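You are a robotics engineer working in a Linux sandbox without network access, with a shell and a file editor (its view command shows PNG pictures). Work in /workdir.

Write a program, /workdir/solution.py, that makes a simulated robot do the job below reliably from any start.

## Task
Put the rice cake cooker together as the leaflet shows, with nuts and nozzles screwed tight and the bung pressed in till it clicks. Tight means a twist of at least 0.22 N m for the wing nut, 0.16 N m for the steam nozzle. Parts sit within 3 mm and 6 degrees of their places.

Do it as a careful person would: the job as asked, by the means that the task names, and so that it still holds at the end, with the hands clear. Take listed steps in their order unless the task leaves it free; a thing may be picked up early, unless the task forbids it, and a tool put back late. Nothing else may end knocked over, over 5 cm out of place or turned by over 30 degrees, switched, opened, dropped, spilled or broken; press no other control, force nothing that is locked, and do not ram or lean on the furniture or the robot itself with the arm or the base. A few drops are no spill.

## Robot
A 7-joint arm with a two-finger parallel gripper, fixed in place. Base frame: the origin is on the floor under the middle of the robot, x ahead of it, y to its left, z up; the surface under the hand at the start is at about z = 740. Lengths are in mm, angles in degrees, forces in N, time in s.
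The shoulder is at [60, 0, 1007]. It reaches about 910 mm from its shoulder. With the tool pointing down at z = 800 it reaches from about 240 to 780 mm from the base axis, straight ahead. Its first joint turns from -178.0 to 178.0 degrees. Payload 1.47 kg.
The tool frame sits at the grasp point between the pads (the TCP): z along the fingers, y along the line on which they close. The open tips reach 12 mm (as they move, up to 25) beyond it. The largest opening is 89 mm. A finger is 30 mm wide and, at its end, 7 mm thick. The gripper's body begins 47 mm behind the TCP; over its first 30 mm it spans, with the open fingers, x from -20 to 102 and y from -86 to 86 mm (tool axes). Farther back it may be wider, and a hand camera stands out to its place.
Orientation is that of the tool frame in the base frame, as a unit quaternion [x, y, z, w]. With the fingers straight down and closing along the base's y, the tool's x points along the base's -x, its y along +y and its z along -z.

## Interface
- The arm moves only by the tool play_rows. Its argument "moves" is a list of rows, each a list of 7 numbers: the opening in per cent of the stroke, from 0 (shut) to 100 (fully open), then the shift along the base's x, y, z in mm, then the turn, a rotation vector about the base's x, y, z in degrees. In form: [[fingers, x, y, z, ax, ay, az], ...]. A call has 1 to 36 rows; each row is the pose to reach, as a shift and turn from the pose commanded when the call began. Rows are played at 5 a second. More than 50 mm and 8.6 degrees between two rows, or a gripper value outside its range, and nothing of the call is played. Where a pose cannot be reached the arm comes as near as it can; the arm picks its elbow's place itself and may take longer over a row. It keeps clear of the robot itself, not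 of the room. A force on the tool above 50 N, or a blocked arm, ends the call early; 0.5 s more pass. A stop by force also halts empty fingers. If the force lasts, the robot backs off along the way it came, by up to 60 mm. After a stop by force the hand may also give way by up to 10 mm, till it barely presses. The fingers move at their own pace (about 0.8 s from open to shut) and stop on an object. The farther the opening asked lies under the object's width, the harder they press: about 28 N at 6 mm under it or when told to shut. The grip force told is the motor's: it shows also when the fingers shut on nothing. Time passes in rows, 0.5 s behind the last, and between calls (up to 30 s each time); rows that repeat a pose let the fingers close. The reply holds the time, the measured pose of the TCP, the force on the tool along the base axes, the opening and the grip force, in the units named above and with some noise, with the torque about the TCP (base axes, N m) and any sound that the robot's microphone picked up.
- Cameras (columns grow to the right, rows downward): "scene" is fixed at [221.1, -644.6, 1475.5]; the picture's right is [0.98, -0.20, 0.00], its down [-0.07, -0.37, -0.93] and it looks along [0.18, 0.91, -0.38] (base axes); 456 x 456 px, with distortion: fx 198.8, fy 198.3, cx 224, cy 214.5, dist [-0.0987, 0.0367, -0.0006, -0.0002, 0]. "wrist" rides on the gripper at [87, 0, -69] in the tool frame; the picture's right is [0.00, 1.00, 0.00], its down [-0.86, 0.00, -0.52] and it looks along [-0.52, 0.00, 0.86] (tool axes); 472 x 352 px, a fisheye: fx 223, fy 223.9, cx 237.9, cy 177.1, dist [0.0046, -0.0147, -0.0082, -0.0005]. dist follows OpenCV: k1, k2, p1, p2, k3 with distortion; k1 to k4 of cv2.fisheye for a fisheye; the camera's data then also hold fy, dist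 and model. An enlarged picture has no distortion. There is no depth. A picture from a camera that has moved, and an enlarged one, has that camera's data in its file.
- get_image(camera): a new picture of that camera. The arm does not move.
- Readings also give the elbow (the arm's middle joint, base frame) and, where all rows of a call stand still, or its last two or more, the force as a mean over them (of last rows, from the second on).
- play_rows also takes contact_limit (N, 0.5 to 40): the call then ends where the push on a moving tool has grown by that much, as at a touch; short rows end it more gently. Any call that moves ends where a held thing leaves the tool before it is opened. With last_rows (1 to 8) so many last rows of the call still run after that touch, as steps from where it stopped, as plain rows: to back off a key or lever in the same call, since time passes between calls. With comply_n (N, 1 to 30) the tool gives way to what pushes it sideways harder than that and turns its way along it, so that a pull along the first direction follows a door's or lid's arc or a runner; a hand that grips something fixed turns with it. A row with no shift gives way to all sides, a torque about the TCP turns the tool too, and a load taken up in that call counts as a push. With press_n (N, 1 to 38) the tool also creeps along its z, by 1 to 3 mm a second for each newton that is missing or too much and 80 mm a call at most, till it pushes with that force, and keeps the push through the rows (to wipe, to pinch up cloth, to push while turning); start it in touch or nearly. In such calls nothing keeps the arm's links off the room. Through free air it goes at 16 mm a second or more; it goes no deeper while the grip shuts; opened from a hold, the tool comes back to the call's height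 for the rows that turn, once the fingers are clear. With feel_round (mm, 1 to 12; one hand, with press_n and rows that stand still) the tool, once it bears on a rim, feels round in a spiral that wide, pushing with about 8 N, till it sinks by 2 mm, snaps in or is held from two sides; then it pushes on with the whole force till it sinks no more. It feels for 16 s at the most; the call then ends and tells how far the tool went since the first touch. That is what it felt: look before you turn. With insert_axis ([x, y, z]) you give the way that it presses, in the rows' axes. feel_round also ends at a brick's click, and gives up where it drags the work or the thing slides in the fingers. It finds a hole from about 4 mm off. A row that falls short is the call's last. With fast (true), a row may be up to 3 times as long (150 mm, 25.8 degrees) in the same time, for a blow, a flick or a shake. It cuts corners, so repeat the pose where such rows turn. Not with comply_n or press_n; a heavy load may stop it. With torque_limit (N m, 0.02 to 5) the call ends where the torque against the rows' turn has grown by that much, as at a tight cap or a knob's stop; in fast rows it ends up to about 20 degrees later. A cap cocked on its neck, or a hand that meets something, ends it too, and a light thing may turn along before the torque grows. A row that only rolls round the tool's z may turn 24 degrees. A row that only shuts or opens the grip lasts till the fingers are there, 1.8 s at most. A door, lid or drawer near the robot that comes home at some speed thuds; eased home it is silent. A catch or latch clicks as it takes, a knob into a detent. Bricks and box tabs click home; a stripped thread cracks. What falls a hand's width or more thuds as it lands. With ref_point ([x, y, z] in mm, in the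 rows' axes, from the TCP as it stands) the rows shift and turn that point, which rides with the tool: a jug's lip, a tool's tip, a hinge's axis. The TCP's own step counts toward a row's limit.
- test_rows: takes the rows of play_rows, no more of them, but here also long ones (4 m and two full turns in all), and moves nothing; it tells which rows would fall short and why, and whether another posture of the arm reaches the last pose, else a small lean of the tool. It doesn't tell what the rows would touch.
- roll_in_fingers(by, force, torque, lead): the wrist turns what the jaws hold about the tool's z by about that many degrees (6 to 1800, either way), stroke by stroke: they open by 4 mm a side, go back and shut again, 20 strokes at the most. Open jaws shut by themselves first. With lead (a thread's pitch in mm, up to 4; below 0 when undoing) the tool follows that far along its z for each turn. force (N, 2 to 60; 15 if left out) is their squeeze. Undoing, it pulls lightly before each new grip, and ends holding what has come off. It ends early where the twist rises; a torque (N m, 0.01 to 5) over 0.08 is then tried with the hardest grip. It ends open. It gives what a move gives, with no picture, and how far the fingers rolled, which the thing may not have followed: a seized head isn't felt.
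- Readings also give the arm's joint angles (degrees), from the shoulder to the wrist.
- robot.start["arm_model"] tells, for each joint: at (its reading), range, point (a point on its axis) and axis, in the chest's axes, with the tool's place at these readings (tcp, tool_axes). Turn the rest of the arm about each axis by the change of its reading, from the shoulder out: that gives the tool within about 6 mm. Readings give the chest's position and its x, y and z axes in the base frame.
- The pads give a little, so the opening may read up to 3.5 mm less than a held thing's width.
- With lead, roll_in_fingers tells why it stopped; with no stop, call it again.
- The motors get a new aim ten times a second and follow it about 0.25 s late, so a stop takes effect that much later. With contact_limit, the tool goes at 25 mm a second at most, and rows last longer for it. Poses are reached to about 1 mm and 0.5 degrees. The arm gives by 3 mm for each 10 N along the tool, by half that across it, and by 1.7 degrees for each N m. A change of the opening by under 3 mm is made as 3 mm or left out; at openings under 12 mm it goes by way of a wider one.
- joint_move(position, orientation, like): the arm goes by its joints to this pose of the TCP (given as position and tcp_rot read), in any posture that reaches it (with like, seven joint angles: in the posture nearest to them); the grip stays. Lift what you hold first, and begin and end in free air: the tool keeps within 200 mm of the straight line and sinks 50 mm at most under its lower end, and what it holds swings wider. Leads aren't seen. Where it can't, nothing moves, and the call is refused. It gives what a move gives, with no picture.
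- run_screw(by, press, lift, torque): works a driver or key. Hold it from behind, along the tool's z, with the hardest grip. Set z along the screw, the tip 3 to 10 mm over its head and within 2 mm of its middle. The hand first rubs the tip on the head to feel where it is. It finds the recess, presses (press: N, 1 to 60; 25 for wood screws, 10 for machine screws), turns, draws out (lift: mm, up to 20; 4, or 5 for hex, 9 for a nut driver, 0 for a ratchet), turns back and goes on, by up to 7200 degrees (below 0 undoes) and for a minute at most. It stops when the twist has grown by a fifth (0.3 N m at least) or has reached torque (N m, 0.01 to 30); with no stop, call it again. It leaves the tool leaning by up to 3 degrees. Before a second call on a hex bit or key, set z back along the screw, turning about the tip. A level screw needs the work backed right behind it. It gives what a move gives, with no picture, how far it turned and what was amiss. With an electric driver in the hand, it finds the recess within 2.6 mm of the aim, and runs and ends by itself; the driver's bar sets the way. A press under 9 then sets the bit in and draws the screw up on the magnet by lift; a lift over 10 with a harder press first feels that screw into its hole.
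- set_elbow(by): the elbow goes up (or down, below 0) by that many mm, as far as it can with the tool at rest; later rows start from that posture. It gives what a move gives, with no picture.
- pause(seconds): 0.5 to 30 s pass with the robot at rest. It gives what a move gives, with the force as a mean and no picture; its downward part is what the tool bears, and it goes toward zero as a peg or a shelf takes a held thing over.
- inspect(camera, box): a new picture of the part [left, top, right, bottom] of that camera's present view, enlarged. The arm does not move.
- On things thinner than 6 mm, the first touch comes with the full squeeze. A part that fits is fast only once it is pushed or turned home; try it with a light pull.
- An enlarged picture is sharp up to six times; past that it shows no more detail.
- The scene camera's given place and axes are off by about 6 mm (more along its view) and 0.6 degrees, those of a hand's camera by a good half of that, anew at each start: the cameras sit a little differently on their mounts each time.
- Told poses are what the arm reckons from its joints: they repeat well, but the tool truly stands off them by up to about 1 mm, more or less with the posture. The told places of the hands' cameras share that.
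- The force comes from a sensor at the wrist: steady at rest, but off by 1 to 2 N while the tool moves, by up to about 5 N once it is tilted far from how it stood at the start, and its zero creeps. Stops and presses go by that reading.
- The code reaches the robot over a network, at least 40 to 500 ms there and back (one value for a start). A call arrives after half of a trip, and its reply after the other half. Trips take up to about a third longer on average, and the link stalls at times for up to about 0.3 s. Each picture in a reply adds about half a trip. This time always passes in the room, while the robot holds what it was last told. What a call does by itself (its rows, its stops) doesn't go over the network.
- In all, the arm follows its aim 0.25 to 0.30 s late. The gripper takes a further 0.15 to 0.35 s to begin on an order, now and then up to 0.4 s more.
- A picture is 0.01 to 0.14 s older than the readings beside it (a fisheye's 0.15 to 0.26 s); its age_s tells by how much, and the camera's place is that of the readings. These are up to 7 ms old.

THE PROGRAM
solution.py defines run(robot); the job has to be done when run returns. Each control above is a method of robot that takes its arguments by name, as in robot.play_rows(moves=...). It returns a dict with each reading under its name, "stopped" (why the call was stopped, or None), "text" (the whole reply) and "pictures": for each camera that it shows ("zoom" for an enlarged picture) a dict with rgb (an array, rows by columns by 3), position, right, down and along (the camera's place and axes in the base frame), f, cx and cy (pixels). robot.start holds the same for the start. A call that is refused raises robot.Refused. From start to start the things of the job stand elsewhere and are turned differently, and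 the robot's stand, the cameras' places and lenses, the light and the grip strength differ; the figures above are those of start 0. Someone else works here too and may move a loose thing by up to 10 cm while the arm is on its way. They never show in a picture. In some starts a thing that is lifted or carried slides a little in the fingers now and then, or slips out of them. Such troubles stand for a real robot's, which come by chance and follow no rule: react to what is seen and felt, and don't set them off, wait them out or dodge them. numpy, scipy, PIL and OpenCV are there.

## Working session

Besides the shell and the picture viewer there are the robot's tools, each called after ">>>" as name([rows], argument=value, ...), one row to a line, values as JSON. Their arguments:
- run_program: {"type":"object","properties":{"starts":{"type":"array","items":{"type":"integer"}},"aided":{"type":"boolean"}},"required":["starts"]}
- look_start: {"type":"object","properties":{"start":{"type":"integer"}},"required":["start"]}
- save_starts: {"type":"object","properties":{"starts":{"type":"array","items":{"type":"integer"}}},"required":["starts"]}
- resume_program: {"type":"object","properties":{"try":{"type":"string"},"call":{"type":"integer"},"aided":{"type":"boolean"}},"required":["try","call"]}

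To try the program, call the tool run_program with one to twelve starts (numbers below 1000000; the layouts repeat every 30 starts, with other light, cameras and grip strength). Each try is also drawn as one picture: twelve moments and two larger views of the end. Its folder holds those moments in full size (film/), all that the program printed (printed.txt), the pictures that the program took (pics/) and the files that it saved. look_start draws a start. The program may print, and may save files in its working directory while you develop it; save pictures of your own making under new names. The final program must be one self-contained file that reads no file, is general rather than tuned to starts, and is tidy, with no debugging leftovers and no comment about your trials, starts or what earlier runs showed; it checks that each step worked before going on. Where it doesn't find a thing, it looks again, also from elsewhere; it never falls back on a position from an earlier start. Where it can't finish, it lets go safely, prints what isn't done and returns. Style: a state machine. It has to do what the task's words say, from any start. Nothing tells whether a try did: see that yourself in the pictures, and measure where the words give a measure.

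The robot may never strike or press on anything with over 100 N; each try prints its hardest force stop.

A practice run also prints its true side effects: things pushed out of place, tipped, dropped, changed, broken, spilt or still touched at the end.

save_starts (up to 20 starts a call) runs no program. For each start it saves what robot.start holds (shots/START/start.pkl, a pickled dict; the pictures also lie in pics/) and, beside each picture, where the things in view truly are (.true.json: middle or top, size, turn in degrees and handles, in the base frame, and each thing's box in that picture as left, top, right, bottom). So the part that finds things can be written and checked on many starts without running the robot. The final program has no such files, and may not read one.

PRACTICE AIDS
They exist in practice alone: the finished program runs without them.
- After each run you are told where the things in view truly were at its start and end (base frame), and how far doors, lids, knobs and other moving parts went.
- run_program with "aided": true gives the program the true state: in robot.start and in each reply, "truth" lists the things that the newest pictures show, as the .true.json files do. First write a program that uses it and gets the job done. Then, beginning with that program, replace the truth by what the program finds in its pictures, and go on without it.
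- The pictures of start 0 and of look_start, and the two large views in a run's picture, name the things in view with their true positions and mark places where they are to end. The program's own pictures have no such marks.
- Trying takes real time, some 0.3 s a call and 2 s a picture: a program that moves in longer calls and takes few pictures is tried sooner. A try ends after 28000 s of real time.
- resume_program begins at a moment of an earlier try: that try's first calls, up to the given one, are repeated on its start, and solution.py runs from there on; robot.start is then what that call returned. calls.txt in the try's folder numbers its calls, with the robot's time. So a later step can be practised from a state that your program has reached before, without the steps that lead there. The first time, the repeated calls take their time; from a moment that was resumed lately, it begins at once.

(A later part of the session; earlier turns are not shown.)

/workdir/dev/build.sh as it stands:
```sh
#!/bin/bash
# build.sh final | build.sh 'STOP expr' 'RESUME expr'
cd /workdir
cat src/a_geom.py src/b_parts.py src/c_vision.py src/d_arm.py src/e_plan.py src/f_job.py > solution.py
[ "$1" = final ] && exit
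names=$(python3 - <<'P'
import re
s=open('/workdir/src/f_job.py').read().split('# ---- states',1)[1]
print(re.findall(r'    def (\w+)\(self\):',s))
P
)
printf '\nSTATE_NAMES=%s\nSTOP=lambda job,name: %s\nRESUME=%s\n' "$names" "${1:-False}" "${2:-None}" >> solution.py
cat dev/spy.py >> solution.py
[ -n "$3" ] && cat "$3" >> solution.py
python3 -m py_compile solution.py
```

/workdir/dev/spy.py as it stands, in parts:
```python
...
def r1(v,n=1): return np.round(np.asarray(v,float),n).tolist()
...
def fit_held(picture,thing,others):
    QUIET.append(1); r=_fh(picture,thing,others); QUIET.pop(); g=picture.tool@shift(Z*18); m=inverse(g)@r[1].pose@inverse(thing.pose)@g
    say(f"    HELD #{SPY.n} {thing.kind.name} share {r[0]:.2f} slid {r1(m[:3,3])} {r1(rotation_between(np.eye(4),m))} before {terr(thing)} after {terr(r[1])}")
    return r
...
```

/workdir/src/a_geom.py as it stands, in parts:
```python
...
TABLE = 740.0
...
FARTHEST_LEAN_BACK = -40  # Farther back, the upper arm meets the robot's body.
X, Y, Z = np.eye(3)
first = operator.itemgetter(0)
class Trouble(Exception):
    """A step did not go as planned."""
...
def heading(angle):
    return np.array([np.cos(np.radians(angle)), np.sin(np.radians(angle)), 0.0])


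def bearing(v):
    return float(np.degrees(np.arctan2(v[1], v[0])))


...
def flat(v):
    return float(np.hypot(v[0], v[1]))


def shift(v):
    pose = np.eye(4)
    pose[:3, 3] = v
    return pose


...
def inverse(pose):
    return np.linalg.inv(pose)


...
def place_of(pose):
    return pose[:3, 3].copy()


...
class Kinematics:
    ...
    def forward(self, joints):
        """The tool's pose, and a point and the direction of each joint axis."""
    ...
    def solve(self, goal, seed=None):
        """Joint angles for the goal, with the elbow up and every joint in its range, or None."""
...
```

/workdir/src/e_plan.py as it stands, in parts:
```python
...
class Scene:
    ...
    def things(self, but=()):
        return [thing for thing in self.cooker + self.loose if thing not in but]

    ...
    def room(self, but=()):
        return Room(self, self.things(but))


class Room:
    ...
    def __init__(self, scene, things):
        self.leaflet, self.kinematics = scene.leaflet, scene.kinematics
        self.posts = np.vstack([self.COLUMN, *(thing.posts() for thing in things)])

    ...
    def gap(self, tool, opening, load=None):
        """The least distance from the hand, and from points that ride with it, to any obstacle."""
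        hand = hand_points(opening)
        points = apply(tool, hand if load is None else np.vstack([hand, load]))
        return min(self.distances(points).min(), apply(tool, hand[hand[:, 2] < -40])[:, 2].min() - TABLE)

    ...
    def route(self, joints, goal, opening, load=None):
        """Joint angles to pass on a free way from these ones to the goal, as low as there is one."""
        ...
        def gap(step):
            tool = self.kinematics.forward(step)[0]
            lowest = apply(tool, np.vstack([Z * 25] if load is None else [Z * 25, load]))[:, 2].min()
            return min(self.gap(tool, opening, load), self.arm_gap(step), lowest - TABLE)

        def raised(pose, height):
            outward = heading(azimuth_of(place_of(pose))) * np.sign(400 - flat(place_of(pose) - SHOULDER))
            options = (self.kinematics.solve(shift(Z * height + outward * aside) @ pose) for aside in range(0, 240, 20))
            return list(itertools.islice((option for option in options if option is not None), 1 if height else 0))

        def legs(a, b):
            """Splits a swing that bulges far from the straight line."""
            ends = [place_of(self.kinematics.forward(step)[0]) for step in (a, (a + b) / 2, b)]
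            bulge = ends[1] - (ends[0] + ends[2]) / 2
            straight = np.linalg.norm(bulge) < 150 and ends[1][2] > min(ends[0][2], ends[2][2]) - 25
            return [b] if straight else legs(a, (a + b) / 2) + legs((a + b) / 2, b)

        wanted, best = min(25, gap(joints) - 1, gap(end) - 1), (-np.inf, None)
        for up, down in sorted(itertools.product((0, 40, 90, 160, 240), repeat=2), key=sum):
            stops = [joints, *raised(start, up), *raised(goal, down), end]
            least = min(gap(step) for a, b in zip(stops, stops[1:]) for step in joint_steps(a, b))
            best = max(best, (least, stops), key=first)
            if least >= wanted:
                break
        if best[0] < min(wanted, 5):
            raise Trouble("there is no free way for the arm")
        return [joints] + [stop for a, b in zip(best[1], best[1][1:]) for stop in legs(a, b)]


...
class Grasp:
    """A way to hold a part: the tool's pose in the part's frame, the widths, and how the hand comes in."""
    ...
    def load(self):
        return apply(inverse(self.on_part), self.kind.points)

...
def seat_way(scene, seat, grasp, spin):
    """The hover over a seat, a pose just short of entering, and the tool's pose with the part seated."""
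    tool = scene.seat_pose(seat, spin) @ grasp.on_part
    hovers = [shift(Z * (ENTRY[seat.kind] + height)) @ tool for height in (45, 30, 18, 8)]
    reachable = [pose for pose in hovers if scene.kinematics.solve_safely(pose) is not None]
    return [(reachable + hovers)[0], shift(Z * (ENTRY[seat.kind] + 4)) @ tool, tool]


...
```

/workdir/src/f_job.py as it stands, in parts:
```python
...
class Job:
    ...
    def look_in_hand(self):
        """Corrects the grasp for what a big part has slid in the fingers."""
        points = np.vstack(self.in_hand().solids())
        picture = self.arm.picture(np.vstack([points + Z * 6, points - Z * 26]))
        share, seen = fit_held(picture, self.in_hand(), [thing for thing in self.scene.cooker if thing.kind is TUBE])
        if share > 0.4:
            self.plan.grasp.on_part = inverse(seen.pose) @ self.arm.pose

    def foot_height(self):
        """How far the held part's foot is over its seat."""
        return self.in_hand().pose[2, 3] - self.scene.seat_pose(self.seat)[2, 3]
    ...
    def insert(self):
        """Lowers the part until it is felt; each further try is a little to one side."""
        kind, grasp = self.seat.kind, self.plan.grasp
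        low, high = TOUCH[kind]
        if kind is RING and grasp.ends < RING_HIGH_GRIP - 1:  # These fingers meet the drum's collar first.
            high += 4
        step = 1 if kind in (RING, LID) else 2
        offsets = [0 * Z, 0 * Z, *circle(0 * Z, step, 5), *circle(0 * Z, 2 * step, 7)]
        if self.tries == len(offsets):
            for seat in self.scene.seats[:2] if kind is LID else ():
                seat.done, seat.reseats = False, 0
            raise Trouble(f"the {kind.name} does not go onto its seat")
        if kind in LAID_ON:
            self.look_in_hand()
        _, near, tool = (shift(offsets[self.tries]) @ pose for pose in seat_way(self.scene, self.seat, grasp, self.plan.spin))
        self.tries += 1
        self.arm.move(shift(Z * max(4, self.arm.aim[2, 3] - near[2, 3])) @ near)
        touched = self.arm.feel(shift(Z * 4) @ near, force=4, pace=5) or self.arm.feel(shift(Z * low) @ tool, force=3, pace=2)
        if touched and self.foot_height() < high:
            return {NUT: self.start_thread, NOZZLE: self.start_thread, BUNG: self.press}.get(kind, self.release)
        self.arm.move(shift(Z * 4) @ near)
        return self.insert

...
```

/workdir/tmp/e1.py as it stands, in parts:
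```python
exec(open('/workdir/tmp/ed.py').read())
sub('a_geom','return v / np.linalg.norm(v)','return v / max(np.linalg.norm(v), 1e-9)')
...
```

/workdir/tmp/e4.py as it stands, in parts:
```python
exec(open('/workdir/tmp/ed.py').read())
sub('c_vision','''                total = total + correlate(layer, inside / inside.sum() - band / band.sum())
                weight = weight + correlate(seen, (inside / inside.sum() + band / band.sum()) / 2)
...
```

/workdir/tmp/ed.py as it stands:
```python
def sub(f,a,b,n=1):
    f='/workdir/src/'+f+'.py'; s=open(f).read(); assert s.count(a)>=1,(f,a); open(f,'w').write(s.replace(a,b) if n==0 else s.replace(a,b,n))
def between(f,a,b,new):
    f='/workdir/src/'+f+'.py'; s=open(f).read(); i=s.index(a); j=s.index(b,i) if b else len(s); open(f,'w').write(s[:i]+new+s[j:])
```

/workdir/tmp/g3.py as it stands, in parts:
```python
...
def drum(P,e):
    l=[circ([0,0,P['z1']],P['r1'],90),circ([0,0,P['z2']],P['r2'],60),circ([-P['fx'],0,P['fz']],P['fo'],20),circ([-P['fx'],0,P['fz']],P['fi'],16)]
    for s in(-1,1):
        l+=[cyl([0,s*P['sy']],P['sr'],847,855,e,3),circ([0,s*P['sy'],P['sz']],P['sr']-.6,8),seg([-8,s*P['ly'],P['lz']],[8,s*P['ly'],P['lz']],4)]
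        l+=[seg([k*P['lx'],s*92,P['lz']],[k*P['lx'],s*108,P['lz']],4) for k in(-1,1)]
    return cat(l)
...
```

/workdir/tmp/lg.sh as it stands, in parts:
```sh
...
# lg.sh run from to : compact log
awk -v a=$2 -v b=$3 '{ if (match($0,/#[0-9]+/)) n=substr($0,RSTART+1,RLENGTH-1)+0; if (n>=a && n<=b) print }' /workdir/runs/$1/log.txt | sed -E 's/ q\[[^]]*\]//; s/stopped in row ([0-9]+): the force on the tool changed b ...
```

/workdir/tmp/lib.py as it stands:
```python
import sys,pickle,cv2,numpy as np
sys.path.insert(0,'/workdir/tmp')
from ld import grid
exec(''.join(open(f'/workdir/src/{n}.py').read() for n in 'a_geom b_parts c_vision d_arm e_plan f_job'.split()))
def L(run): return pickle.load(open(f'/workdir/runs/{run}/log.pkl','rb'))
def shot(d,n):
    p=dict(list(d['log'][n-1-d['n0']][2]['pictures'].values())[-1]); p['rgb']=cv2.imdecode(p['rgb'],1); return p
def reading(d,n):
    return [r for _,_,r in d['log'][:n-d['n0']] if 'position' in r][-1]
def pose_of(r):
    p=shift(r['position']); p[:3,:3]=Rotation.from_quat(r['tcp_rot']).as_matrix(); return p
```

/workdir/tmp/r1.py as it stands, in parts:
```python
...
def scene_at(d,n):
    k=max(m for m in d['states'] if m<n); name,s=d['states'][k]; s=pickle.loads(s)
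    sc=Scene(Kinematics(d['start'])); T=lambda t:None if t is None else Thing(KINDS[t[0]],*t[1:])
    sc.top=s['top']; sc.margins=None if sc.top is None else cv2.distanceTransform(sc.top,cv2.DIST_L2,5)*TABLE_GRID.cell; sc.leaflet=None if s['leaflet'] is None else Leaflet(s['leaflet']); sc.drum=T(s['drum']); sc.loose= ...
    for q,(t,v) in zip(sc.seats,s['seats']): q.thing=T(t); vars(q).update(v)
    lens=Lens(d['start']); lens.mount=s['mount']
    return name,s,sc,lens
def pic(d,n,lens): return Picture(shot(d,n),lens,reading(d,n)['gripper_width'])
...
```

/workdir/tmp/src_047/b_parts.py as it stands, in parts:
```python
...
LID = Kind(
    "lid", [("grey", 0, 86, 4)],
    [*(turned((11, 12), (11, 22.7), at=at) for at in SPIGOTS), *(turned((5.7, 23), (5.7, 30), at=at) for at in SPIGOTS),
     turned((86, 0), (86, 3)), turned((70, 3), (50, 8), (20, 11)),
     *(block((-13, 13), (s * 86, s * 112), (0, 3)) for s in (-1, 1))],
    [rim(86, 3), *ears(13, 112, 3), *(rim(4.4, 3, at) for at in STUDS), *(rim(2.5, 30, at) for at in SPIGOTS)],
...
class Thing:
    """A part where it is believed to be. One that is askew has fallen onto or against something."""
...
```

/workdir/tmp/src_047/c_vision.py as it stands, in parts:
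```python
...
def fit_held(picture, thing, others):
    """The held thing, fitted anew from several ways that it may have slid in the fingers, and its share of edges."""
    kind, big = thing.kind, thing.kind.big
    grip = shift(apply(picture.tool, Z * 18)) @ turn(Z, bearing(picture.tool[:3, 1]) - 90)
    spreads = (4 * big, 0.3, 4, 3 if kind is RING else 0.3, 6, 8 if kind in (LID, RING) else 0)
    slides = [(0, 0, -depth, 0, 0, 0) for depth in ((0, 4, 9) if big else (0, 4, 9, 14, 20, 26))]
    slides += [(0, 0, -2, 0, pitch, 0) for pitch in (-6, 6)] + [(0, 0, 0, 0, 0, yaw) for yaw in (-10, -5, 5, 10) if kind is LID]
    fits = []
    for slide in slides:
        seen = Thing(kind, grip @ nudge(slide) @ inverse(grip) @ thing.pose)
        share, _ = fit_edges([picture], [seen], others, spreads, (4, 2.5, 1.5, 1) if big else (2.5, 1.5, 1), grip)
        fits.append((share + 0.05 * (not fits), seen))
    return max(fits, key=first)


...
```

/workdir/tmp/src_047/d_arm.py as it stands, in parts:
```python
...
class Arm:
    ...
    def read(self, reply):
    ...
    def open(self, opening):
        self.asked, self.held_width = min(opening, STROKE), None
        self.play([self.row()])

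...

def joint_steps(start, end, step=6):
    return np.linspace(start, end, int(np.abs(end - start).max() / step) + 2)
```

```bash
cd /workdir; cat > tmp/e2.py <<'E'
exec(open('/workdir/tmp/ed.py').read())
between('e_plan','''        wanted, best = min(25, gap(joints) - 1''','''        if best[0] < min(wanted, 5):''','''        def least_gap(stops, floor):
            """Steps along the way, never farther than the room that there is, and gives up under floor."""
            least = np.inf
            for a, b in zip(stops, stops[1:]):
                share, length = 0, np.radians(np.abs(b - a)) @ LEVERS + 1
                while share < 1 and least > floor:
                    here = gap(a + (b - a) * share)
                    least, share = min(least, here), share + max(here, 6) / length
            return least

        wanted, best = min(25, gap(joints) - 1, gap(end) - 1), (-np.inf, None)
        sidesteps = [] if load is None else [heading(bearing(place_of(start) - self.drum.middle) + side) * 50 for side in (0, 55, -55)]
        heights = sorted(itertools.product((0, 40, 90, 160, 240), repeat=2), key=sum)
        for sidestep, (up, down) in itertools.product([0 * Z, *sidesteps], heights):
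            aside = [self.kinematics.solve(shift(sidestep) @ start)] * bool(sidestep.any())
            if all(stop is not None for stop in aside):
                stops = [joints, *aside, *raised(shift(sidestep) @ start, up), *raised(goal, down), end]
                best = max(best, (least_gap(stops, best[0]), stops), key=first)
                if best[0] >= wanted:
                    break
''')
sub('e_plan','self.leaflet, self.kinematics = scene.leaflet, scene.kinematics','self.drum, self.leaflet, self.kinematics = scene.drum, scene.leaflet, scene.kinematics')
sub('a_geom','''X, Y, Z = np.eye(3)''','''LEVERS = np.array([700, 700, 500, 600, 350, 350, 130])  # About how far each joint is from the hand's outermost point.
X, Y, Z = np.eye(3)''')
sub('c_vision','for pitch in (-6, 6)]','for pitch in (-6, 6, -13, 13, -21, 21)]')
sub('f_job','''            self.plan.grasp.on_part = inverse(seen.pose) @ self.arm.pose
''','''            self.plan.grasp.on_part = inverse(seen.pose) @ self.arm.pose
        elif self.troubles < 2:
            raise Trouble(f"the {seen.kind.name} is not in the fingers as it should be")
''')
sub('f_job','if share > 0.4:\n            self.plan','if share > 0.5:\n            self.plan')
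sub('f_job','''            for seat in self.scene.seats[:2] if kind is LID else ():
                seat.done, seat.reseats = False, 0
''','''            if kind is LID:  # The ring under it gets another look.
                self.scene.seats[1].done, self.scene.seats[1].reseats = False, 0
''')
sub('d_arm','def joint_steps(start, end, step=6):','def joint_steps(start, end, step):')
E
python3 tmp/e2.py; cat > tmp/t1.py <<'E'
__name__='x'
exec(open('/workdir/tmp/r1.py').read())
d=L('049_start96'); name,s,sc,lens=scene_at(d,215); print(name)
i,g,spin,goal,rest=s['plan']; G=Grasp.__new__(Grasp); vars(G).update(g); G.kind=LID; t=sc.things()[i]
q=np.array(reading(d,214)['joint angles']); seat=sc.seats[2]; t0=time.time()
st=sc.room([t]).route(q,seat_way(sc,seat,G,spin)[0],22,G.load); print(time.time()-t0)
for a in st: print(np.round(place_of(sc.kinematics.forward(a)[0])))
p=pic(d,218,lens); th=Thing(LID,pose_of(reading(d,218))@inverse(G.on_part)); sh,seen=fit_held(p,th,[]); print(sh,seen.tilt)
E
python3 tmp/t1.py
```

```text
carry
1.5159411430358887
[324. 636. 806.]
[274. 644. 806.]
[274. 644. 966.]
[402. 473. 941.]
0.8513513513513513 19.503770123809247
```

```bash
cd /workdir; sed -i 's/^SEED=1; CHANCE=.*; CAP/SEED=2; CHANCE={PLATE:0,RING:0,LID:0,NUT:0.5,NOZZLE:0.4,BUNG:0.5,TUBE:0.4}; CAP/' dev/d2.py; dev/build.sh "job.troubles>=5" None dev/d2.py
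```

```text
(no output)
```

>>> run_program(starts=[106,107,108,109,120,121,122,123,124,125], aided=true)

```text
start 106: the program ran to its end; ended at 1868 s after 913 calls; force stops 0; side effects: none; picture: runs/050_start106/film.png
truly, at the start (base frame, mm): cooker drum middle [415.0, 348.0, 800.0], turned -45.0 degrees; splash plate middle [655.0, 256.0, 786.0], turned -46.0 degrees; sealing ring middle [550.0, 87.0, 744.0], turned 46.0 degrees; cooker lid middle [252.0, 640.0, 755.0], turned 46.0 degrees; bamboo tube middle [234.0, 394.0, 795.0], turned -60.0 degrees; bamboo tube middle [97.0, 612.0, 795.0], turned -20.0 degrees; bamboo tube middle [202.0, 463.0, 795.0], turned -73.0 degrees; wing nut middle [247.0, 306.0, 748.0], turned 64.0 degrees; wing nut middle [321.0, 489.0, 748.0], turned 113.0 degrees; steam nozzle middle [313.0, 236.0, 751.0], turned -171.0 degrees; steam nozzle middle [159.0, 547.0, 751.0], turned -85.0 degrees; steam nozzle middle [132.0, 444.0, 751.0], turned 175.0 degrees; filler bung middle [761.0, 208.0, 755.0], turned -117.0 degrees
truly, at the end (base frame, mm): cooker drum middle [412.0, 348.0, 800.0], turned -50.0 degrees; cooker lid middle [414.0, 345.0, 863.0], turned 130.0 degrees; bamboo tube middle [234.0, 394.0, 795.0], turned -60.0 degrees; bamboo tube middle [97.0, 612.0, 795.0], turned -20.0 degrees; bamboo tube middle [202.0, 463.0, 795.0], turned -73.0 degrees; wing nut middle [490.0, 411.0, 863.0], turned 177.0 degrees; wing nut middle [338.0, 281.0, 863.0], turned -166.0 degrees; steam nozzle middle [447.0, 307.0, 891.0], turned -92.0 degrees; steam nozzle middle [414.0, 345.0, 891.0], turned -41.0 degrees; steam nozzle middle [382.0, 383.0, 891.0], turned -23.0 degrees; filler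 bung middle [438.0, 392.0, 874.0], turned -31.0 degrees
Trouble in pick: the part slipped out of the fingers
Trouble in transfer: the part slipped out of the fingers
Trouble in transfer: the part slipped out of the fingers
Trouble in carry: test drop
Trouble in choose: no bung was found
Trouble in choose: no bung was found
Trouble in choose: no bung was found
Trouble in choose: no bung was found

start 107: the program ran to its end; ended at 818 s after 474 calls; force stops 0; side effects: none; picture: runs/050_start107/film.png
truly, at the start (base frame, mm): cooker drum middle [524.0, 399.0, 800.0], turned 40.0 degrees; splash plate middle [696.0, 270.0, 786.0], turned -54.0 degrees; sealing ring middle [575.0, 71.0, 744.0], turned 16.0 degrees; cooker lid middle [343.0, 650.0, 755.0], turned -123.0 degrees; bamboo tube middle [134.0, 471.0, 795.0], turned -58.0 degrees; bamboo tube middle [162.0, 587.0, 795.0], turned 51.0 degrees; bamboo tube middle [266.0, 395.0, 795.0], turned -136.0 degrees; wing nut middle [171.0, 506.0, 748.0], turned 144.0 degrees; wing nut middle [370.0, 174.0, 748.0], turned -30.0 degrees; steam nozzle middle [243.0, 531.0, 751.0], turned 33.0 degrees; steam nozzle middle [384.0, 246.0, 751.0], turned -116.0 degrees; steam nozzle middle [301.0, 324.0, 751.0], turned -95.0 degrees; filler bung middle [798.0, 132.0, 755.0], turned 94.0 degrees
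truly, at the end (base frame, mm): cooker drum middle [525.0, 399.0, 800.0], turned 39.0 degrees; sealing ring middle [526.0, 400.0, 844.0], turned 109.0 degrees; cooker lid middle [526.0, 400.0, 863.0], turned -141.0 degrees; bamboo tube middle [134.0, 471.0, 795.0], turned -58.0 degrees; bamboo tube middle [162.0, 587.0, 795.0], turned 51.0 degrees; bamboo tube middle [266.0, 395.0, 795.0], turned -136.0 degrees; wing nut middle [590.0, 323.0, 864.0], turned 121.0 degrees; wing nut middle [605.0, 277.0, 751.0], turned -127.0 degrees; steam nozzle middle [243.0, 531.0, 751.0], turned 33.0 degrees; steam nozzle middle [384.0, 246.0, 751.0], turned -116.0 degrees; steam nozzle middle [301.0, 324.0, 751.0], turned -95.0 degrees; filler bung middle [798.0, 132.0, 755.0], turned 94.0 degrees
Trouble in carry: test drop
Trouble in carry: the part slipped out of the fingers
Trouble in pick: the fingers closed to 0 mm
Trouble in pick: the part slipped out of the fingers
Trouble in choose: there is no way to take the wing nut

start 108: the program ran to its end; ended at 2721 s after 1341 calls; force stops 0; side effects: none; picture: runs/050_start108/film.png
truly, at the start (base frame, mm): cooker drum middle [435.0, 59.0, 800.0], turned -99.0 degrees; splash plate middle [571.0, -217.0, 786.0], turned 152.0 degrees; sealing ring middle [355.0, -195.0, 744.0], turned -90.0 degrees; cooker lid middle [567.0, 372.0, 755.0], turned 62.0 degrees; bamboo tube middle [359.0, 353.0, 795.0], turned 68.0 degrees; bamboo tube middle [375.0, 473.0, 795.0], turned 157.0 degrees; bamboo tube middle [266.0, 443.0, 795.0], turned -176.0 degrees; wing nut middle [265.0, 100.0, 748.0], turned 86.0 degrees; wing nut middle [270.0, 10.0, 748.0], turned 19.0 degrees; steam nozzle middle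 [373.0, 256.0, 751.0], turned 1.0 degrees; steam nozzle middle [270.0, 272.0, 751.0], turned -124.0 degrees; steam nozzle middle [403.0, -321.0, 751.0], turned 70.0 degrees; filler bung middle [604.0, -347.0, 755.0], turned 155.0 degrees
truly, at the end (base frame, mm): cooker drum middle [489.0, -11.0, 800.0], turned -100.0 degrees; sealing ring middle [488.0, -13.0, 844.0], turned -49.0 degrees; cooker lid middle [488.0, -14.0, 863.0], turned 80.0 degrees; bamboo tube middle [488.0, -14.0, 940.0], turned 99.0 degrees; bamboo tube middle [497.0, 35.0, 940.0], turned -82.0 degrees; bamboo tube middle [538.0, -11.0, 914.0], turned -164.0 degrees; wing nut middle [390.0, 4.0, 863.0], turned -23.0 degrees; wing nut middle [587.0, -32.0, 863.0], turned -49.0 degrees; steam nozzle middle [480.0, -63.0, 891.0], turned 48.0 degrees
Trouble in carry: test drop
Trouble in carry: test drop
Trouble in carry: test drop
Trouble in carry: test drop
Trouble in carry: test drop
Trouble in choose: no bamboo tube was found
Trouble in choose: no bamboo tube was found
Trouble in choose: no bamboo tube was found
Trouble in choose: no bamboo tube was found

start 109: the program ran to its end; ended at 1120 s after 564 calls; force stops 4, the hardest at 91 N; side effects: bumbong lid is still touched; bumbong nozzle0 is still touched; picture: runs/050_start109/film.png
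truly, at the start (base frame, mm): cooker drum middle [403.0, 476.0, 800.0], turned -45.0 degrees; splash plate middle [613.0, 381.0, 786.0], turned 55.0 degrees; sealing ring middle [534.0, 156.0, 744.0], turned 90.0 degrees; cooker lid middle [286.0, 810.0, 755.0], turned 133.0 degrees; bamboo tube middle [77.0, 524.0, 795.0], turned -141.0 degrees; bamboo tube middle [228.0, 568.0, 795.0], turned -12.0 degrees; bamboo tube middle [159.0, 711.0, 795.0], turned -169.0 degrees; wing nut middle [311.0, 222.0, 748.0], turned 126.0 degrees; wing nut middle [183.0, 630.0, 748.0], turned 122.0 degrees; steam nozzle middle [92.0, 609.0, 751.0], turned 148.0 degrees; steam nozzle middle [313.0, 358.0, 751.0], turned -17.0 degrees; steam nozzle middle [339.0, 306.0, 751.0], turned -48.0 degrees; filler bung middle [687.0, 268.0, 755.0], turned -84.0 degrees
truly, at the end (base frame, mm): cooker drum middle [292.0, 520.0, 800.0], turned -29.0 degrees; sealing ring middle [294.0, 517.0, 844.0], turned 144.0 degrees; cooker lid middle [294.0, 518.0, 863.0], turned 151.0 degrees; bamboo tube middle [77.0, 524.0, 795.0], turned -141.0 degrees; bamboo tube middle [-11.0, 676.0, 795.0], turned 10.0 degrees; bamboo tube middle [159.0, 711.0, 795.0], turned -169.0 degrees; wing nut middle [246.0, 431.0, 863.0], turned -130.0 degrees; wing nut middle [343.0, 606.0, 863.0], turned 30.0 degrees; steam nozzle middle [250.0, 542.0, 896.0], turned -125.0 degrees; steam nozzle middle [313.0, 358.0, 751.0], turned -17.0 degrees; steam nozzle middle [294.0, 518.0, 891.0], turned -6.0 degrees; filler bung middle [687.0, 268.0, 755.0], turned -84.0 degrees
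Trouble in carry: test drop
Trouble in insert: the arm was stopped: it fell short
Trouble in recover: the arm was stopped: stopped in row 13: the force on the tool passed its limit at 79 N (the readings are from after the stop); the commanded pose is now the measured one
Trouble in recover: the arm was stopped: stopped in row 4: the force on the tool passed its limit at 91 N (the readings are from after the stop); the commanded pose is now the measured one
Trouble in recover: the arm was stopped: stopped in row 4: the force on the tool passed its limit at 61 N (the readings are from after the stop); the commanded pose is now the measured one
Trouble in recover: the arm was stopped: stopped in row 4: the force on the tool passed its limit at 80 N (the readings are from after the stop); the commanded pose is now the measured one

start 120: the program ran to its end; ended at 2169 s after 1119 calls; force stops 0; side effects: none; picture: runs/050_start120/film.png
truly, at the start (base frame, mm): cooker drum middle [530.0, 440.0, 800.0], turned -41.0 degrees; splash plate middle [775.0, 261.0, 786.0], turned 54.0 degrees; sealing ring middle [655.0, 77.0, 744.0], turned 140.0 degrees; cooker lid middle [397.0, 722.0, 755.0], turned -58.0 degrees; bamboo tube middle [135.0, 515.0, 795.0], turned -98.0 degrees; bamboo tube middle [260.0, 526.0, 795.0], turned -170.0 degrees; bamboo tube middle [98.0, 600.0, 795.0], turned -29.0 degrees; wing nut middle [292.0, 427.0, 748.0], turned -16.0 degrees; wing nut middle [570.0, 175.0, 748.0], turned 125.0 degrees; steam nozzle middle [453.0, 283.0, 751.0], turned -125.0 degrees; steam nozzle middle [390.0, 335.0, 751.0], turned 158.0 degrees; steam nozzle middle [339.0, 382.0, 751.0], turned -58.0 degrees; filler bung middle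 [605.0, 265.0, 755.0], turned 169.0 degrees
truly, at the end (base frame, mm): cooker drum middle [505.0, 395.0, 800.0], turned -52.0 degrees; sealing ring middle [506.0, 392.0, 844.0], turned 165.0 degrees; cooker lid middle [507.0, 392.0, 863.0], turned -52.0 degrees; bamboo tube middle [537.0, 352.0, 940.0], turned 128.0 degrees; bamboo tube middle [476.0, 431.0, 940.0], turned -112.0 degrees; bamboo tube middle [507.0, 391.0, 940.0], turned 12.0 degrees; wing nut middle [586.0, 454.0, 863.0], turned -24.0 degrees; wing nut middle [428.0, 331.0, 863.0], turned -170.0 degrees; steam nozzle middle [538.0, 352.0, 891.0], turned -160.0 degrees; steam nozzle middle [476.0, 431.0, 891.0], turned -51.0 degrees; steam nozzle middle [507.0, 392.0, 891.0], turned -9.0 degrees; filler bung middle [438.0, 481.0, 843.0], turned 94.0 degrees
Trouble in carry: test drop
Trouble in carry: test drop
Trouble in carry: test drop
Trouble in carry: test drop
The cooker is together.

start 121: the program ran to its end; ended at 1293 s after 621 calls; force stops 0; side effects: none; picture: runs/050_start121/film.png
truly, at the start (base frame, mm): cooker drum middle [507.0, 46.0, 800.0], turned -95.0 degrees; splash plate middle [595.0, -190.0, 786.0], turned -93.0 degrees; sealing ring middle [400.0, -257.0, 744.0], turned 17.0 degrees; cooker lid middle [589.0, 364.0, 755.0], turned -95.0 degrees; bamboo tube middle [319.0, 434.0, 795.0], turned 19.0 degrees; bamboo tube middle [410.0, 418.0, 795.0], turned -5.0 degrees; bamboo tube middle [329.0, 354.0, 795.0], turned 97.0 degrees; wing nut middle [421.0, 234.0, 748.0], turned -140.0 degrees; wing nut middle [337.0, 48.0, 748.0], turned -11.0 degrees; steam nozzle middle [349.0, 139.0, 751.0], turned 160.0 degrees; steam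 nozzle middle [291.0, 122.0, 751.0], turned 116.0 degrees; steam nozzle middle [317.0, -66.0, 751.0], turned 40.0 degrees; filler bung middle [541.0, -343.0, 755.0], turned -85.0 degrees
truly, at the end (base frame, mm): cooker drum middle [508.0, 46.0, 800.0], turned -95.0 degrees; sealing ring middle [508.0, 44.0, 844.0], turned 60.0 degrees; cooker lid middle [508.0, 44.0, 863.0], turned -94.0 degrees; bamboo tube middle [319.0, 434.0, 795.0], turned 19.0 degrees; bamboo tube middle [410.0, 418.0, 795.0], turned -5.0 degrees; bamboo tube middle [329.0, 354.0, 795.0], turned 97.0 degrees; wing nut middle [408.0, 51.0, 864.0], turned -82.0 degrees; wing nut middle [704.0, 70.0, 748.0], turned -147.0 degrees; steam nozzle middle [349.0, 139.0, 751.0], turned 160.0 degrees; steam nozzle middle [291.0, 122.0, 751.0], turned 116.0 degrees; steam nozzle middle [317.0, -66.0, 751.0], turned 40.0 degrees; filler bung middle [541.0, -343.0, 755.0], turned -85.0 degrees; cooker leaflet middle [813.0, -156.0, 873.0], turned -86.0 degrees
Trouble in carry: test drop
Trouble in choose: no wing nut was found
Trouble in choose: no wing nut was found
Trouble in choose: no wing nut was found
Trouble in choose: no wing nut was found

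start 122: the program ran to its end; ended at 1883 s after 819 calls; force stops 4, the hardest at 73 N; side effects: bumbong lid is still touched; bumbong nozzle1 is still touched; picture: runs/050_start122/film.png
truly, at the start (base frame, mm): cooker drum middle [345.0, 490.0, 800.0], turned -45.0 degrees; splash plate middle [585.0, 391.0, 786.0], turned 48.0 degrees; sealing ring middle [430.0, 255.0, 744.0], turned 43.0 degrees; cooker lid middle [287.0, 792.0, 755.0], turned -33.0 degrees; bamboo tube middle [-17.0, 715.0, 795.0], turned 25.0 degrees; bamboo tube middle [149.0, 625.0, 795.0], turned 151.0 degrees; bamboo tube middle [76.0, 673.0, 795.0], turned -30.0 degrees; wing nut middle [100.0, 508.0, 748.0], turned -151.0 degrees; wing nut middle [612.0, 188.0, 748.0], turned -151.0 degrees; steam nozzle middle [283.0, 314.0, 751.0], turned -99.0 degrees; steam nozzle middle [84.0, 583.0, 751.0], turned -39.0 degrees; steam nozzle middle [158.0, 463.0, 751.0], turned -94.0 degrees; filler bung middle [720.0, 275.0, 755.0], turned -79.0 degrees
truly, at the end (base frame, mm): cooker drum middle [287.0, 606.0, 800.0], turned -85.0 degrees; sealing ring middle [287.0, 603.0, 844.0], turned 29.0 degrees; cooker lid middle [287.0, 602.0, 863.0], turned -85.0 degrees; bamboo tube middle [-17.0, 715.0, 795.0], turned 25.0 degrees; bamboo tube middle [149.0, 625.0, 795.0], turned 151.0 degrees; bamboo tube middle [76.0, 673.0, 795.0], turned -30.0 degrees; wing nut middle [188.0, 593.0, 864.0], turned 169.0 degrees; wing nut middle [387.0, 612.0, 863.0], turned 151.0 degrees; steam nozzle middle [594.0, 325.0, 751.0], turned -70.0 degrees; steam nozzle middle [282.0, 652.0, 896.0], turned -90.0 degrees; steam nozzle middle [287.0, 602.0, 891.0], turned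 -16.0 degrees; filler bung middle [720.0, 275.0, 755.0], turned -79.0 degrees
Trouble in carry: test drop
Trouble in choose: no wing nut was found
Trouble in carry: test drop
Trouble in carry: test drop
Trouble in start_thread: the arm was stopped: it fell short
Trouble in recover: the arm was stopped: stopped in row 13: the force on the tool passed its limit at 73 N (the readings are from after the stop); the commanded pose is now the measured one
Trouble in recover: the arm was stopped: stopped in row 4: the force on the tool passed its limit at 73 N (the readings are from after the stop); the commanded pose is now the measured one
Trouble in recover: the arm was stopped: stopped in row 4: the force on the tool passed its limit at 68 N (the readings are from after the stop); the commanded pose is now the measured one
Trouble in recover: the arm was stopped: stopped in row 4: the force on the tool passed its limit at 64 N (the readings are from after the stop); the commanded pose is now the measured one

start 123: the program ran to its end; ended at 1211 s after 643 calls; force stops 0; side effects: none; picture: runs/050_start123/film.png
truly, at the start (base frame, mm): cooker drum middle [461.0, 392.0, 800.0], turned -47.0 degrees; splash plate middle [671.0, 296.0, 786.0], turned -49.0 degrees; sealing ring middle [566.0, 148.0, 744.0], turned -45.0 degrees; cooker lid middle [324.0, 653.0, 755.0], turned -108.0 degrees; bamboo tube middle [109.0, 523.0, 795.0], turned -153.0 degrees; bamboo tube middle [175.0, 394.0, 795.0], turned -147.0 degrees; bamboo tube middle [229.0, 498.0, 795.0], turned 1.0 degrees; wing nut middle [263.0, 422.0, 748.0], turned 32.0 degrees; wing nut middle [399.0, 203.0, 751.0], turned -10.0 degrees; steam nozzle middle [340.0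, 259.0, 751.0], turned 159.0 degrees; steam nozzle middle [301.0, 330.0, 751.0], turned -117.0 degrees; steam nozzle middle [483.0, 67.0, 751.0], turned 21.0 degrees; filler bung middle [702.0, 94.0, 755.0], turned -54.0 degrees
truly, at the end (base frame, mm): cooker drum middle [454.0, 397.0, 800.0], turned -61.0 degrees; cooker lid middle [456.0, 395.0, 863.0], turned -62.0 degrees; bamboo tube middle [109.0, 523.0, 795.0], turned -153.0 degrees; bamboo tube middle [175.0, 394.0, 795.0], turned -147.0 degrees; bamboo tube middle [229.0, 498.0, 795.0], turned 1.0 degrees; wing nut middle [543.0, 443.0, 863.0], turned 165.0 degrees; wing nut middle [368.0, 346.0, 863.0], turned 9.0 degrees; steam nozzle middle [450.0, 423.0, 879.0], turned -67.0 degrees; steam nozzle middle [301.0, 330.0, 751.0], turned -117.0 degrees; steam nozzle middle [456.0, 395.0, 891.0], turned -29.0 degrees; filler bung middle [702.0, 94.0, 755.0], turned -54.0 degrees; cooker leaflet middle [840.0, 477.0, 873.0], turned -55.0 degrees
Trouble in pick: the part slipped out of the fingers
Trouble in carry: test drop
Trouble in pick: the steam nozzle is not where it was
Trouble in pick: the steam nozzle is not where it was
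Trouble in pick: the steam nozzle is not where it was
Trouble in pick: the steam nozzle is not where it was

start 124: the program ran to its end; ended at 971 s after 516 calls; force stops 0; side effects: none; picture: runs/050_start124/film.png
truly, at the start (base frame, mm): cooker drum middle [470.0, 123.0, 800.0], turned -179.0 degrees; splash plate middle [550.0, -78.0, 786.0], turned -92.0 degrees; sealing ring middle [348.0, -211.0, 744.0], turned -162.0 degrees; cooker lid middle [530.0, 502.0, 755.0], turned 143.0 degrees; bamboo tube middle [425.0, 279.0, 795.0], turned 65.0 degrees; bamboo tube middle [299.0, 456.0, 795.0], turned -99.0 degrees; bamboo tube middle [288.0, 523.0, 795.0], turned 119.0 degrees; wing nut middle [349.0, -50.0, 748.0], turned -114.0 degrees; wing nut middle [292.0, -6.0, 748.0], turned -28.0 degrees; steam nozzle middle [267.0, 323.0, 751.0], turned 160.0 degrees; steam nozzle middle [336.0, 369.0, 751.0], turned 30.0 degrees; steam nozzle middle [506.0, 296.0, 751.0], turned -44.0 degrees; filler bung middle [495.0, -240.0, 755.0], turned -137.0 degrees
truly, at the end (base frame, mm): cooker drum middle [469.0, 123.0, 800.0], turned -179.0 degrees; sealing ring middle [466.0, 123.0, 844.0], turned -79.0 degrees; cooker lid middle [466.0, 123.0, 863.0], turned 2.0 degrees; bamboo tube middle [425.0, 279.0, 795.0], turned 65.0 degrees; bamboo tube middle [299.0, 456.0, 795.0], turned -99.0 degrees; bamboo tube middle [288.0, 523.0, 795.0], turned 119.0 degrees; wing nut middle [496.0, 107.0, 872.0], turned -131.0 degrees; wing nut middle [464.0, 223.0, 864.0], turned 119.0 degrees; steam nozzle middle [267.0, 323.0, 751.0], turned 160.0 degrees; steam nozzle middle [336.0, 369.0, 751.0], turned 30.0 degrees; steam nozzle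 middle [506.0, 296.0, 751.0], turned -44.0 degrees; filler bung middle [495.0, -240.0, 755.0], turned -137.0 degrees
Trouble in carry: test drop
Trouble in choose: no wing nut was found
Trouble in pick: the wing nut is not where it was
Trouble in choose: no wing nut was found
Trouble in choose: no wing nut was found

start 125: the program ran to its end; ended at 2263 s after 1164 calls; force stops 0; side effects: none; picture: runs/050_start125/film.png
truly, at the start (base frame, mm): cooker drum middle [332.0, 412.0, 800.0], turned -45.0 degrees; splash plate middle [567.0, 323.0, 786.0], turned -38.0 degrees; sealing ring middle [444.0, 162.0, 744.0], turned -34.0 degrees; cooker lid middle [227.0, 692.0, 755.0], turned -28.0 degrees; bamboo tube middle [411.0, 566.0, 795.0], turned -137.0 degrees; bamboo tube middle [134.0, 372.0, 795.0], turned 56.0 degrees; bamboo tube middle [88.0, 536.0, 795.0], turned 168.0 degrees; wing nut middle [25.0, 580.0, 748.0], turned -65.0 degrees; wing nut middle [286.0, 219.0, 748.0], turned -13.0 degrees; steam nozzle middle [113.0, 475.0, 751.0], turned -172.0 degrees; steam nozzle middle [204.0, 320.0, 751.0], turned -81.0 degrees; steam nozzle middle [151.0, 516.0, 751.0], turned -167.0 degrees; filler bung middle [677.0, 181.0, 755.0], turned -92.0 degrees
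truly, at the end (base frame, mm): cooker drum middle [323.0, 412.0, 800.0], turned -54.0 degrees; cooker lid middle [324.0, 410.0, 863.0], turned -54.0 degrees; bamboo tube middle [324.0, 410.0, 940.0], turned -69.0 degrees; bamboo tube middle [354.0, 370.0, 940.0], turned 104.0 degrees; bamboo tube middle [295.0, 450.0, 940.0], turned 142.0 degrees; wing nut middle [244.0, 351.0, 863.0], turned -149.0 degrees; wing nut middle [406.0, 469.0, 863.0], turned 0.0 degrees; steam nozzle middle [354.0, 369.0, 891.0], turned 3.0 degrees; steam nozzle middle [324.0, 410.0, 891.0], turned -15.0 degrees; steam nozzle middle [295.0, 450.0, 891.0], turned -18.0 degrees; filler bung middle [259.0, 500.0, 843.0], turned 24.0 degrees; cooker leaflet middle [732.0, 445.0, 873.0], turned -40.0 degrees
Trouble in carry: test drop
Trouble in carry: test drop
Trouble in carry: test drop
Trouble in carry: test drop
Trouble in carry: test drop
Trouble in carry: test drop
The cooker is together.
```

```bash
cd /workdir; for s in 109 122; do n=$(grep -n "fell short" runs/050_start$s/log.txt | head -1 | cut -d: -f1); echo "--- $s"; sed -n "$((n-16)),$((n+6))p" runs/050_start$s/log.txt | sed -E 's/stopped in row ([0-9]+): the force on the tool changed by as much as was asked/TOUCH r\1/; s/\.0([],])/\1/g; s/-0([],])/0\1/g; s/, /,/g; s/.contact_limit.: /cl/; s/ +/ /g' | cut -c1-210; done
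```

```text
--- 109
 #547 t1090.0 play 9 [0,0,0,0,0,0,170] p[369.4,511.7,907.3] w25.6 F[1,-0.2,-13.8] M0.02 q[50,28,12,90,-6,63,-76] 
== #547 t1090.0 insert seat steam nozzle 
 #548 t1091.1 play 2 [0,0.1,-0.4,4.5,-0.2,0.1,10.2] p[369.3,511.1,910.8] w25.2 F[0.9,-0.6,-14.6] M0.04 q[48,28,13,89,-7,64,-86] 
 #549 t1092.1 play 1 [0,0,0,0,0,0,0] p[369.3,511.1,910.9] w25.2 F[1.17,-0.72,-14.71] M0.04 q[48,28,13,89,-7,64,-85] 
 #550 t1093.0 play 1 [0,0,0,0,0,0,0] {cl4} p[369.3,511.1,910.9] w25.2 F[1.23,-0.76,-14.71] M0.04 q[48,28,13,89,-7,64,-85] 
 #551 t1094.7 play 8 [0,0,0,-14,0,0,0] {cl3} p[367.2,513.9,908.3] w25.2 F[-1.5,2.3,-8.5] M0.03 q[48,28,14,89,-7,63,-85] TOUCH r5 
 FOOT #551 steam nozzle 8.6
== #551 t1094.7 start_thread seat steam nozzle 
 #552 t1098.1 play 9 [0,0,0,-0.8,0,0,-180] {'torque_limit': 0.1,'press_n': 4} p[367.1,515.4,905.4] w25.2 F[-4.1,0.3,3.1] M0.05 q[69,28,-12,90,7,61,86] 
 #553 t1101.0 play 11 [0,0,0,4,0,0,0] {cl2.5} p[367.1,515.4,905.4] w25.2 F[-2.2,1.9,-1.2] M0.03 q[69,28,-12,91,7,61,86] 
 #554 t1102.0 play 1 [0,0,0,6,0,0,0] p[366.6,513.9,905.5] w25.2 F[-1.4,2.4,-9.8] M0.05 q[69,28,-12,91,7,62,86] 
 #555 t1102.9 play 1 [0,0,0,0,0,0,0] p[366.7,513.8,905.6] w25.2 F[-1.34,2.45,-9.63] M0.05 q[69,28,-12,91,7,62,86] 
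 #556 t1105.4 play 9 [0,0,0,0,0,0,170] p[367.4,513.4,906.7] w25.2 F[-1.9,2.8,-7.8] M-0.01 q[47,28,15,90,-8,63,-75] 
== #556 t1105.4 insert seat steam nozzle 
 #557 t1106.6 play 2 [0,4.1,-3.7,3.3,0.9,-0.5,9.7] p[372.7,507.7,907.4] w25.2 F[-1.5,1.8,-9.8] M0.01 q[45,28,17,91,-8,62,-85] 
 #558 t1107.5 play 1 [0,0,0,0,0,0,0] p[372.9,507.7,907.5] w25.2 F[-1.5,2.12,-9.81] M0.03 q[45,28,17,91,-8,62,-85] 
!! TROUBLE insert the arm was stopped: it fell short
== #558 t1107.5 recover seat steam nozzle 
 #559 t1109.7 play 3 [0,-2,0,37,0,0,0] p[372.2,507.5,945.6] w25.2 F[0.3,-0.2,-17.9] M0.01 q[45,26,17,87,-8,68,-85] 
 #560 t1111.4 play 1 [0,0,0,0,0,0,0] p[371.6,507.8,946.1] w25.2 F[0.25,-0.05,-17.86] M0.01 q[45,26,17,87,-8,68,-85] 
 #561 t1115.1 play 13 [0,-137.7,16.1,-151,0,0,-76.9] p[252.4,538.6,884.9] w24.8 F[-0.2,0.1,-13.1] M-0.02 q[64,23,8,102,-5,54,2] stopped in row 13: the force on the tool passed its limit at 79 N (the readings ar
!! TROUBLE recover the arm was stopped: stopped in row 13: the force on the tool passed its limit at 79 N (the readings are from after the stop); the commanded pose is now the measured one
== #561 t1115.1 recover seat steam nozzle 
--- 122
 #801 t1840.0 play 15 [41.7,0,0,-43.4,0,0,0] {cl3} p[168.6,507.4,768.3] w37.2 F[0,-2,-1.4] M-0.02 q[76,27,2,117,-2,36,16] 
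 #802 t1841.7 play 2 [0,0,0,0,0,0,0] p[168.6,507.4,768.6] w26.0 F[-0.14,-1.86,-1.31] M-0.02 q[76,26,2,117,-2,36,16] 
 #803 t1843.2 play 2 [0,0,0,32,0,0,0] p[168.4,506.6,800.7] w26.0 F[-0.4,-2.2,-2.4] M-0.02 q[76,22,3,117,-2,40,16] 
== #803 t1843.2 carry seat steam nozzle 
 #804 t1847.6 play 16 [0,145.1,-11,151,0,0,90] p[313.7,496.2,951.8] w26.0 F[-0.1,-1.7,-2] M-0.02 q[56,18,8,97,-2,66,-88] 
 FIT #806 drumx7 1pic spr0 share 0.71 hits 269 moved [-0.4,0.1,0] [0,0,0] before err[0,-0.3,0] yaw0.4 tilt 0/0 after err[-0.4,-0.2,0] yaw0.4 tilt 0/0
== #806 t1847.6 insert seat steam nozzle 
 #807 t1851.2 play 1 [0,-0.4,0.1,0,0,0,0] p[313.7,496.3,951.9] w26.0 F[-0.1,-1.7,-2.3] M-0.02 q[56,18,8,97,-2,66,-88] 
 #808 t1853.8 play 8 [0,0,0,-37,0,0,0] {cl4} p[313.1,496.1,914.3] w26.0 F[0,-1.9,-2.1] M-0.02 q[56,20,8,101,-3,60,-88] 
 #809 t1856.2 play 8 [0,0,0,-14,0,0,0] {cl3} p[313,496.6,905] w26.0 F[0,-2,-1.1] M-0.02 q[56,20,8,101,-3,59,-88] TOUCH r7 
 FOOT #809 steam nozzle 5.3
== #809 t1856.2 start_thread seat steam nozzle 
 #810 t1859.5 play 9 [0,0,0,-0.8,0,0,-180] {'torque_limit': 0.1,'press_n': 4} p[313.8,496.1,904.2] w26.0 F[-0.3,-4.6,3.7] M0.01 q[74,20,-12,102,5,58,87] 
 #811 t1862.7 play 11 [0,0,0,4,0,0,0] {cl2.5} p[313.7,496.1,904.2] w26.0 F[1.8,-3.7,-0.7] M-0.04 q[74,20,-12,102,5,58,87] 
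 #812 t1863.9 play 1 [0,0,0,6,0,0,0] p[312.6,495.8,904.4] w26.0 F[1.2,-2.2,-12.5] M0.0 q[74,20,-12,102,5,58,87] 
 #813 t1865.1 play 1 [0,0,0,0,0,0,0] p[313,495,905.1] w26.0 F[0.7,-2.7,-15.25] M0.01 q[73,20,-12,102,5,58,87] 
!! TROUBLE start_thread the arm was stopped: it fell short
== #813 t1865.1 recover seat steam nozzle 
 #814 t1871.8 play 24 [0,0.4,-0.1,38.6,0,0,180] p[312.7,496.9,948.6] w26.0 F[-0.4,-2,-19.1] M-0.02 q[54,18,11,97,-4,66,-87] 
 #815 t1873.0 play 1 [0,0,0,0,0,0,0] p[313,496.7,948.6] w26.0 F[-0.41,-1.91,-19.09] M-0.03 q[54,18,11,97,-4,66,-87] 
 #816 t1876.8 play 13 [0,-43.3,150.4,-151,0,0,-81] p[287.4,650.7,885.4] w25.2 F[0.8,-2.8,-11.6] M-0.01 q[73,49,-3,58,0,71,0] stopped in row 13: the force on the tool passed its limit at 73 N (the readings are f
!! TROUBLE recover the arm was stopped: stopped in row 13: the force on the tool passed its limit at 73 N (the readings are from after the stop); the commanded pose is now the measured one
== #816 t1876.8 recover seat steam nozzle 
```

```bash
cd /workdir; cat > tmp/dr2.py <<'E'
__name__='x'
exec(open('/workdir/tmp/r1.py').read())
import glob,os
rows=[]
for f in sorted(glob.glob('/workdir/runs/0*/log.txt')):
    run=f.split('/')[-2]
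    if int(run[:3])<36: continue
    t=open(f).read()
    if 'slipped' not in t: continue
    d=L(run); n=0
    for l in t.split('\n'):
        m=re.match(r'  #(\d+)',l)
        if m: n=int(m.group(1))
        if l.startswith('!! TROUBLE') and 'slipped' in l:
            k=max(m for m in d['states'] if m<n); s=pickle.loads(d['states'][k][1])
            if not s['plan']: continue
            p=np.array(reading(d,n)['position']); kind=s['plan'][1]['kind']
            rows.append((round(flat(p-s['drum'][1][:3,3])),round(p[2]-TABLE),kind[-4:],d['states'][k][0][:4]))
rows.sort(); print(len(rows)); print(*[' '.join(map(str,r)) for r in rows],sep=' | ')
E
python3 tmp/dr2.py; python3 - <<'E'
import pickle
for s in (106,107,108,121,123,124):
    d=pickle.load(open(f'/workdir/runs/050_start{s}/log.pkl','rb')); k=[n for n,v in sorted(d['states'].items()) if v[0]=='find_cooker'][-2]
    print(s,k,[n for n,(nm,kw,r) in enumerate(d['log'],1) if nm=='inspect' and k<n<k+16])
E
```

```text
50
64 233 lid carr | 144 184  nut carr | 146 58  nut pick | 146 161 zzle carr | 155 64 zzle pick | 163 180 tube tran | 174 128 zzle pick | 184 130 zzle carr | 186 322 tube carr | 200 133 lid carr | 203 110  nut carr | 204 77  nut tran | 204 145 bung carr | 207 115 zzle carr | 208 81  nut tran | 213 116 zzle pick | 214 172 zzle tran | 223 112 zzle tran | 231 62 zzle tran | 234 186 late carr | 235 108 bung carr | 238 166 lid carr | 252 65 zzle pick | 253 25  nut tran | 255 120  nut tran | 255 121 bung carr | 257 69 lid pick | 262 76 zzle tran | 266 144  nut tran | 268 159 zzle tran | 278 135 lid reco | 289 143  nut tran | 308 178  nut carr | 310 75 zzle tran | 318 26  nut tran | 323 72 lid pick | 332 112 zzle tran | 338 70 lid pick | 340 44 ring pick | 341 54  nut tran | 348 46  nut pick | 353 67 zzle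 tran | 357 202 tube carr | 368 115 ring carr | 374 84  nut tran | 427 119  nut carr | 457 112  nut tran | 472 98  nut tran | 520 50  nut tran | 562 78  nut tran
106 837 [842, 845, 848, 851]
107 415 [420, 423, 426, 429]
108 1255 [1260, 1263, 1266, 1269]
121 462 [466, 469, 472, 475]
123 574 [578, 581, 584, 587]
124 400 [405, 408, 411, 414]
```

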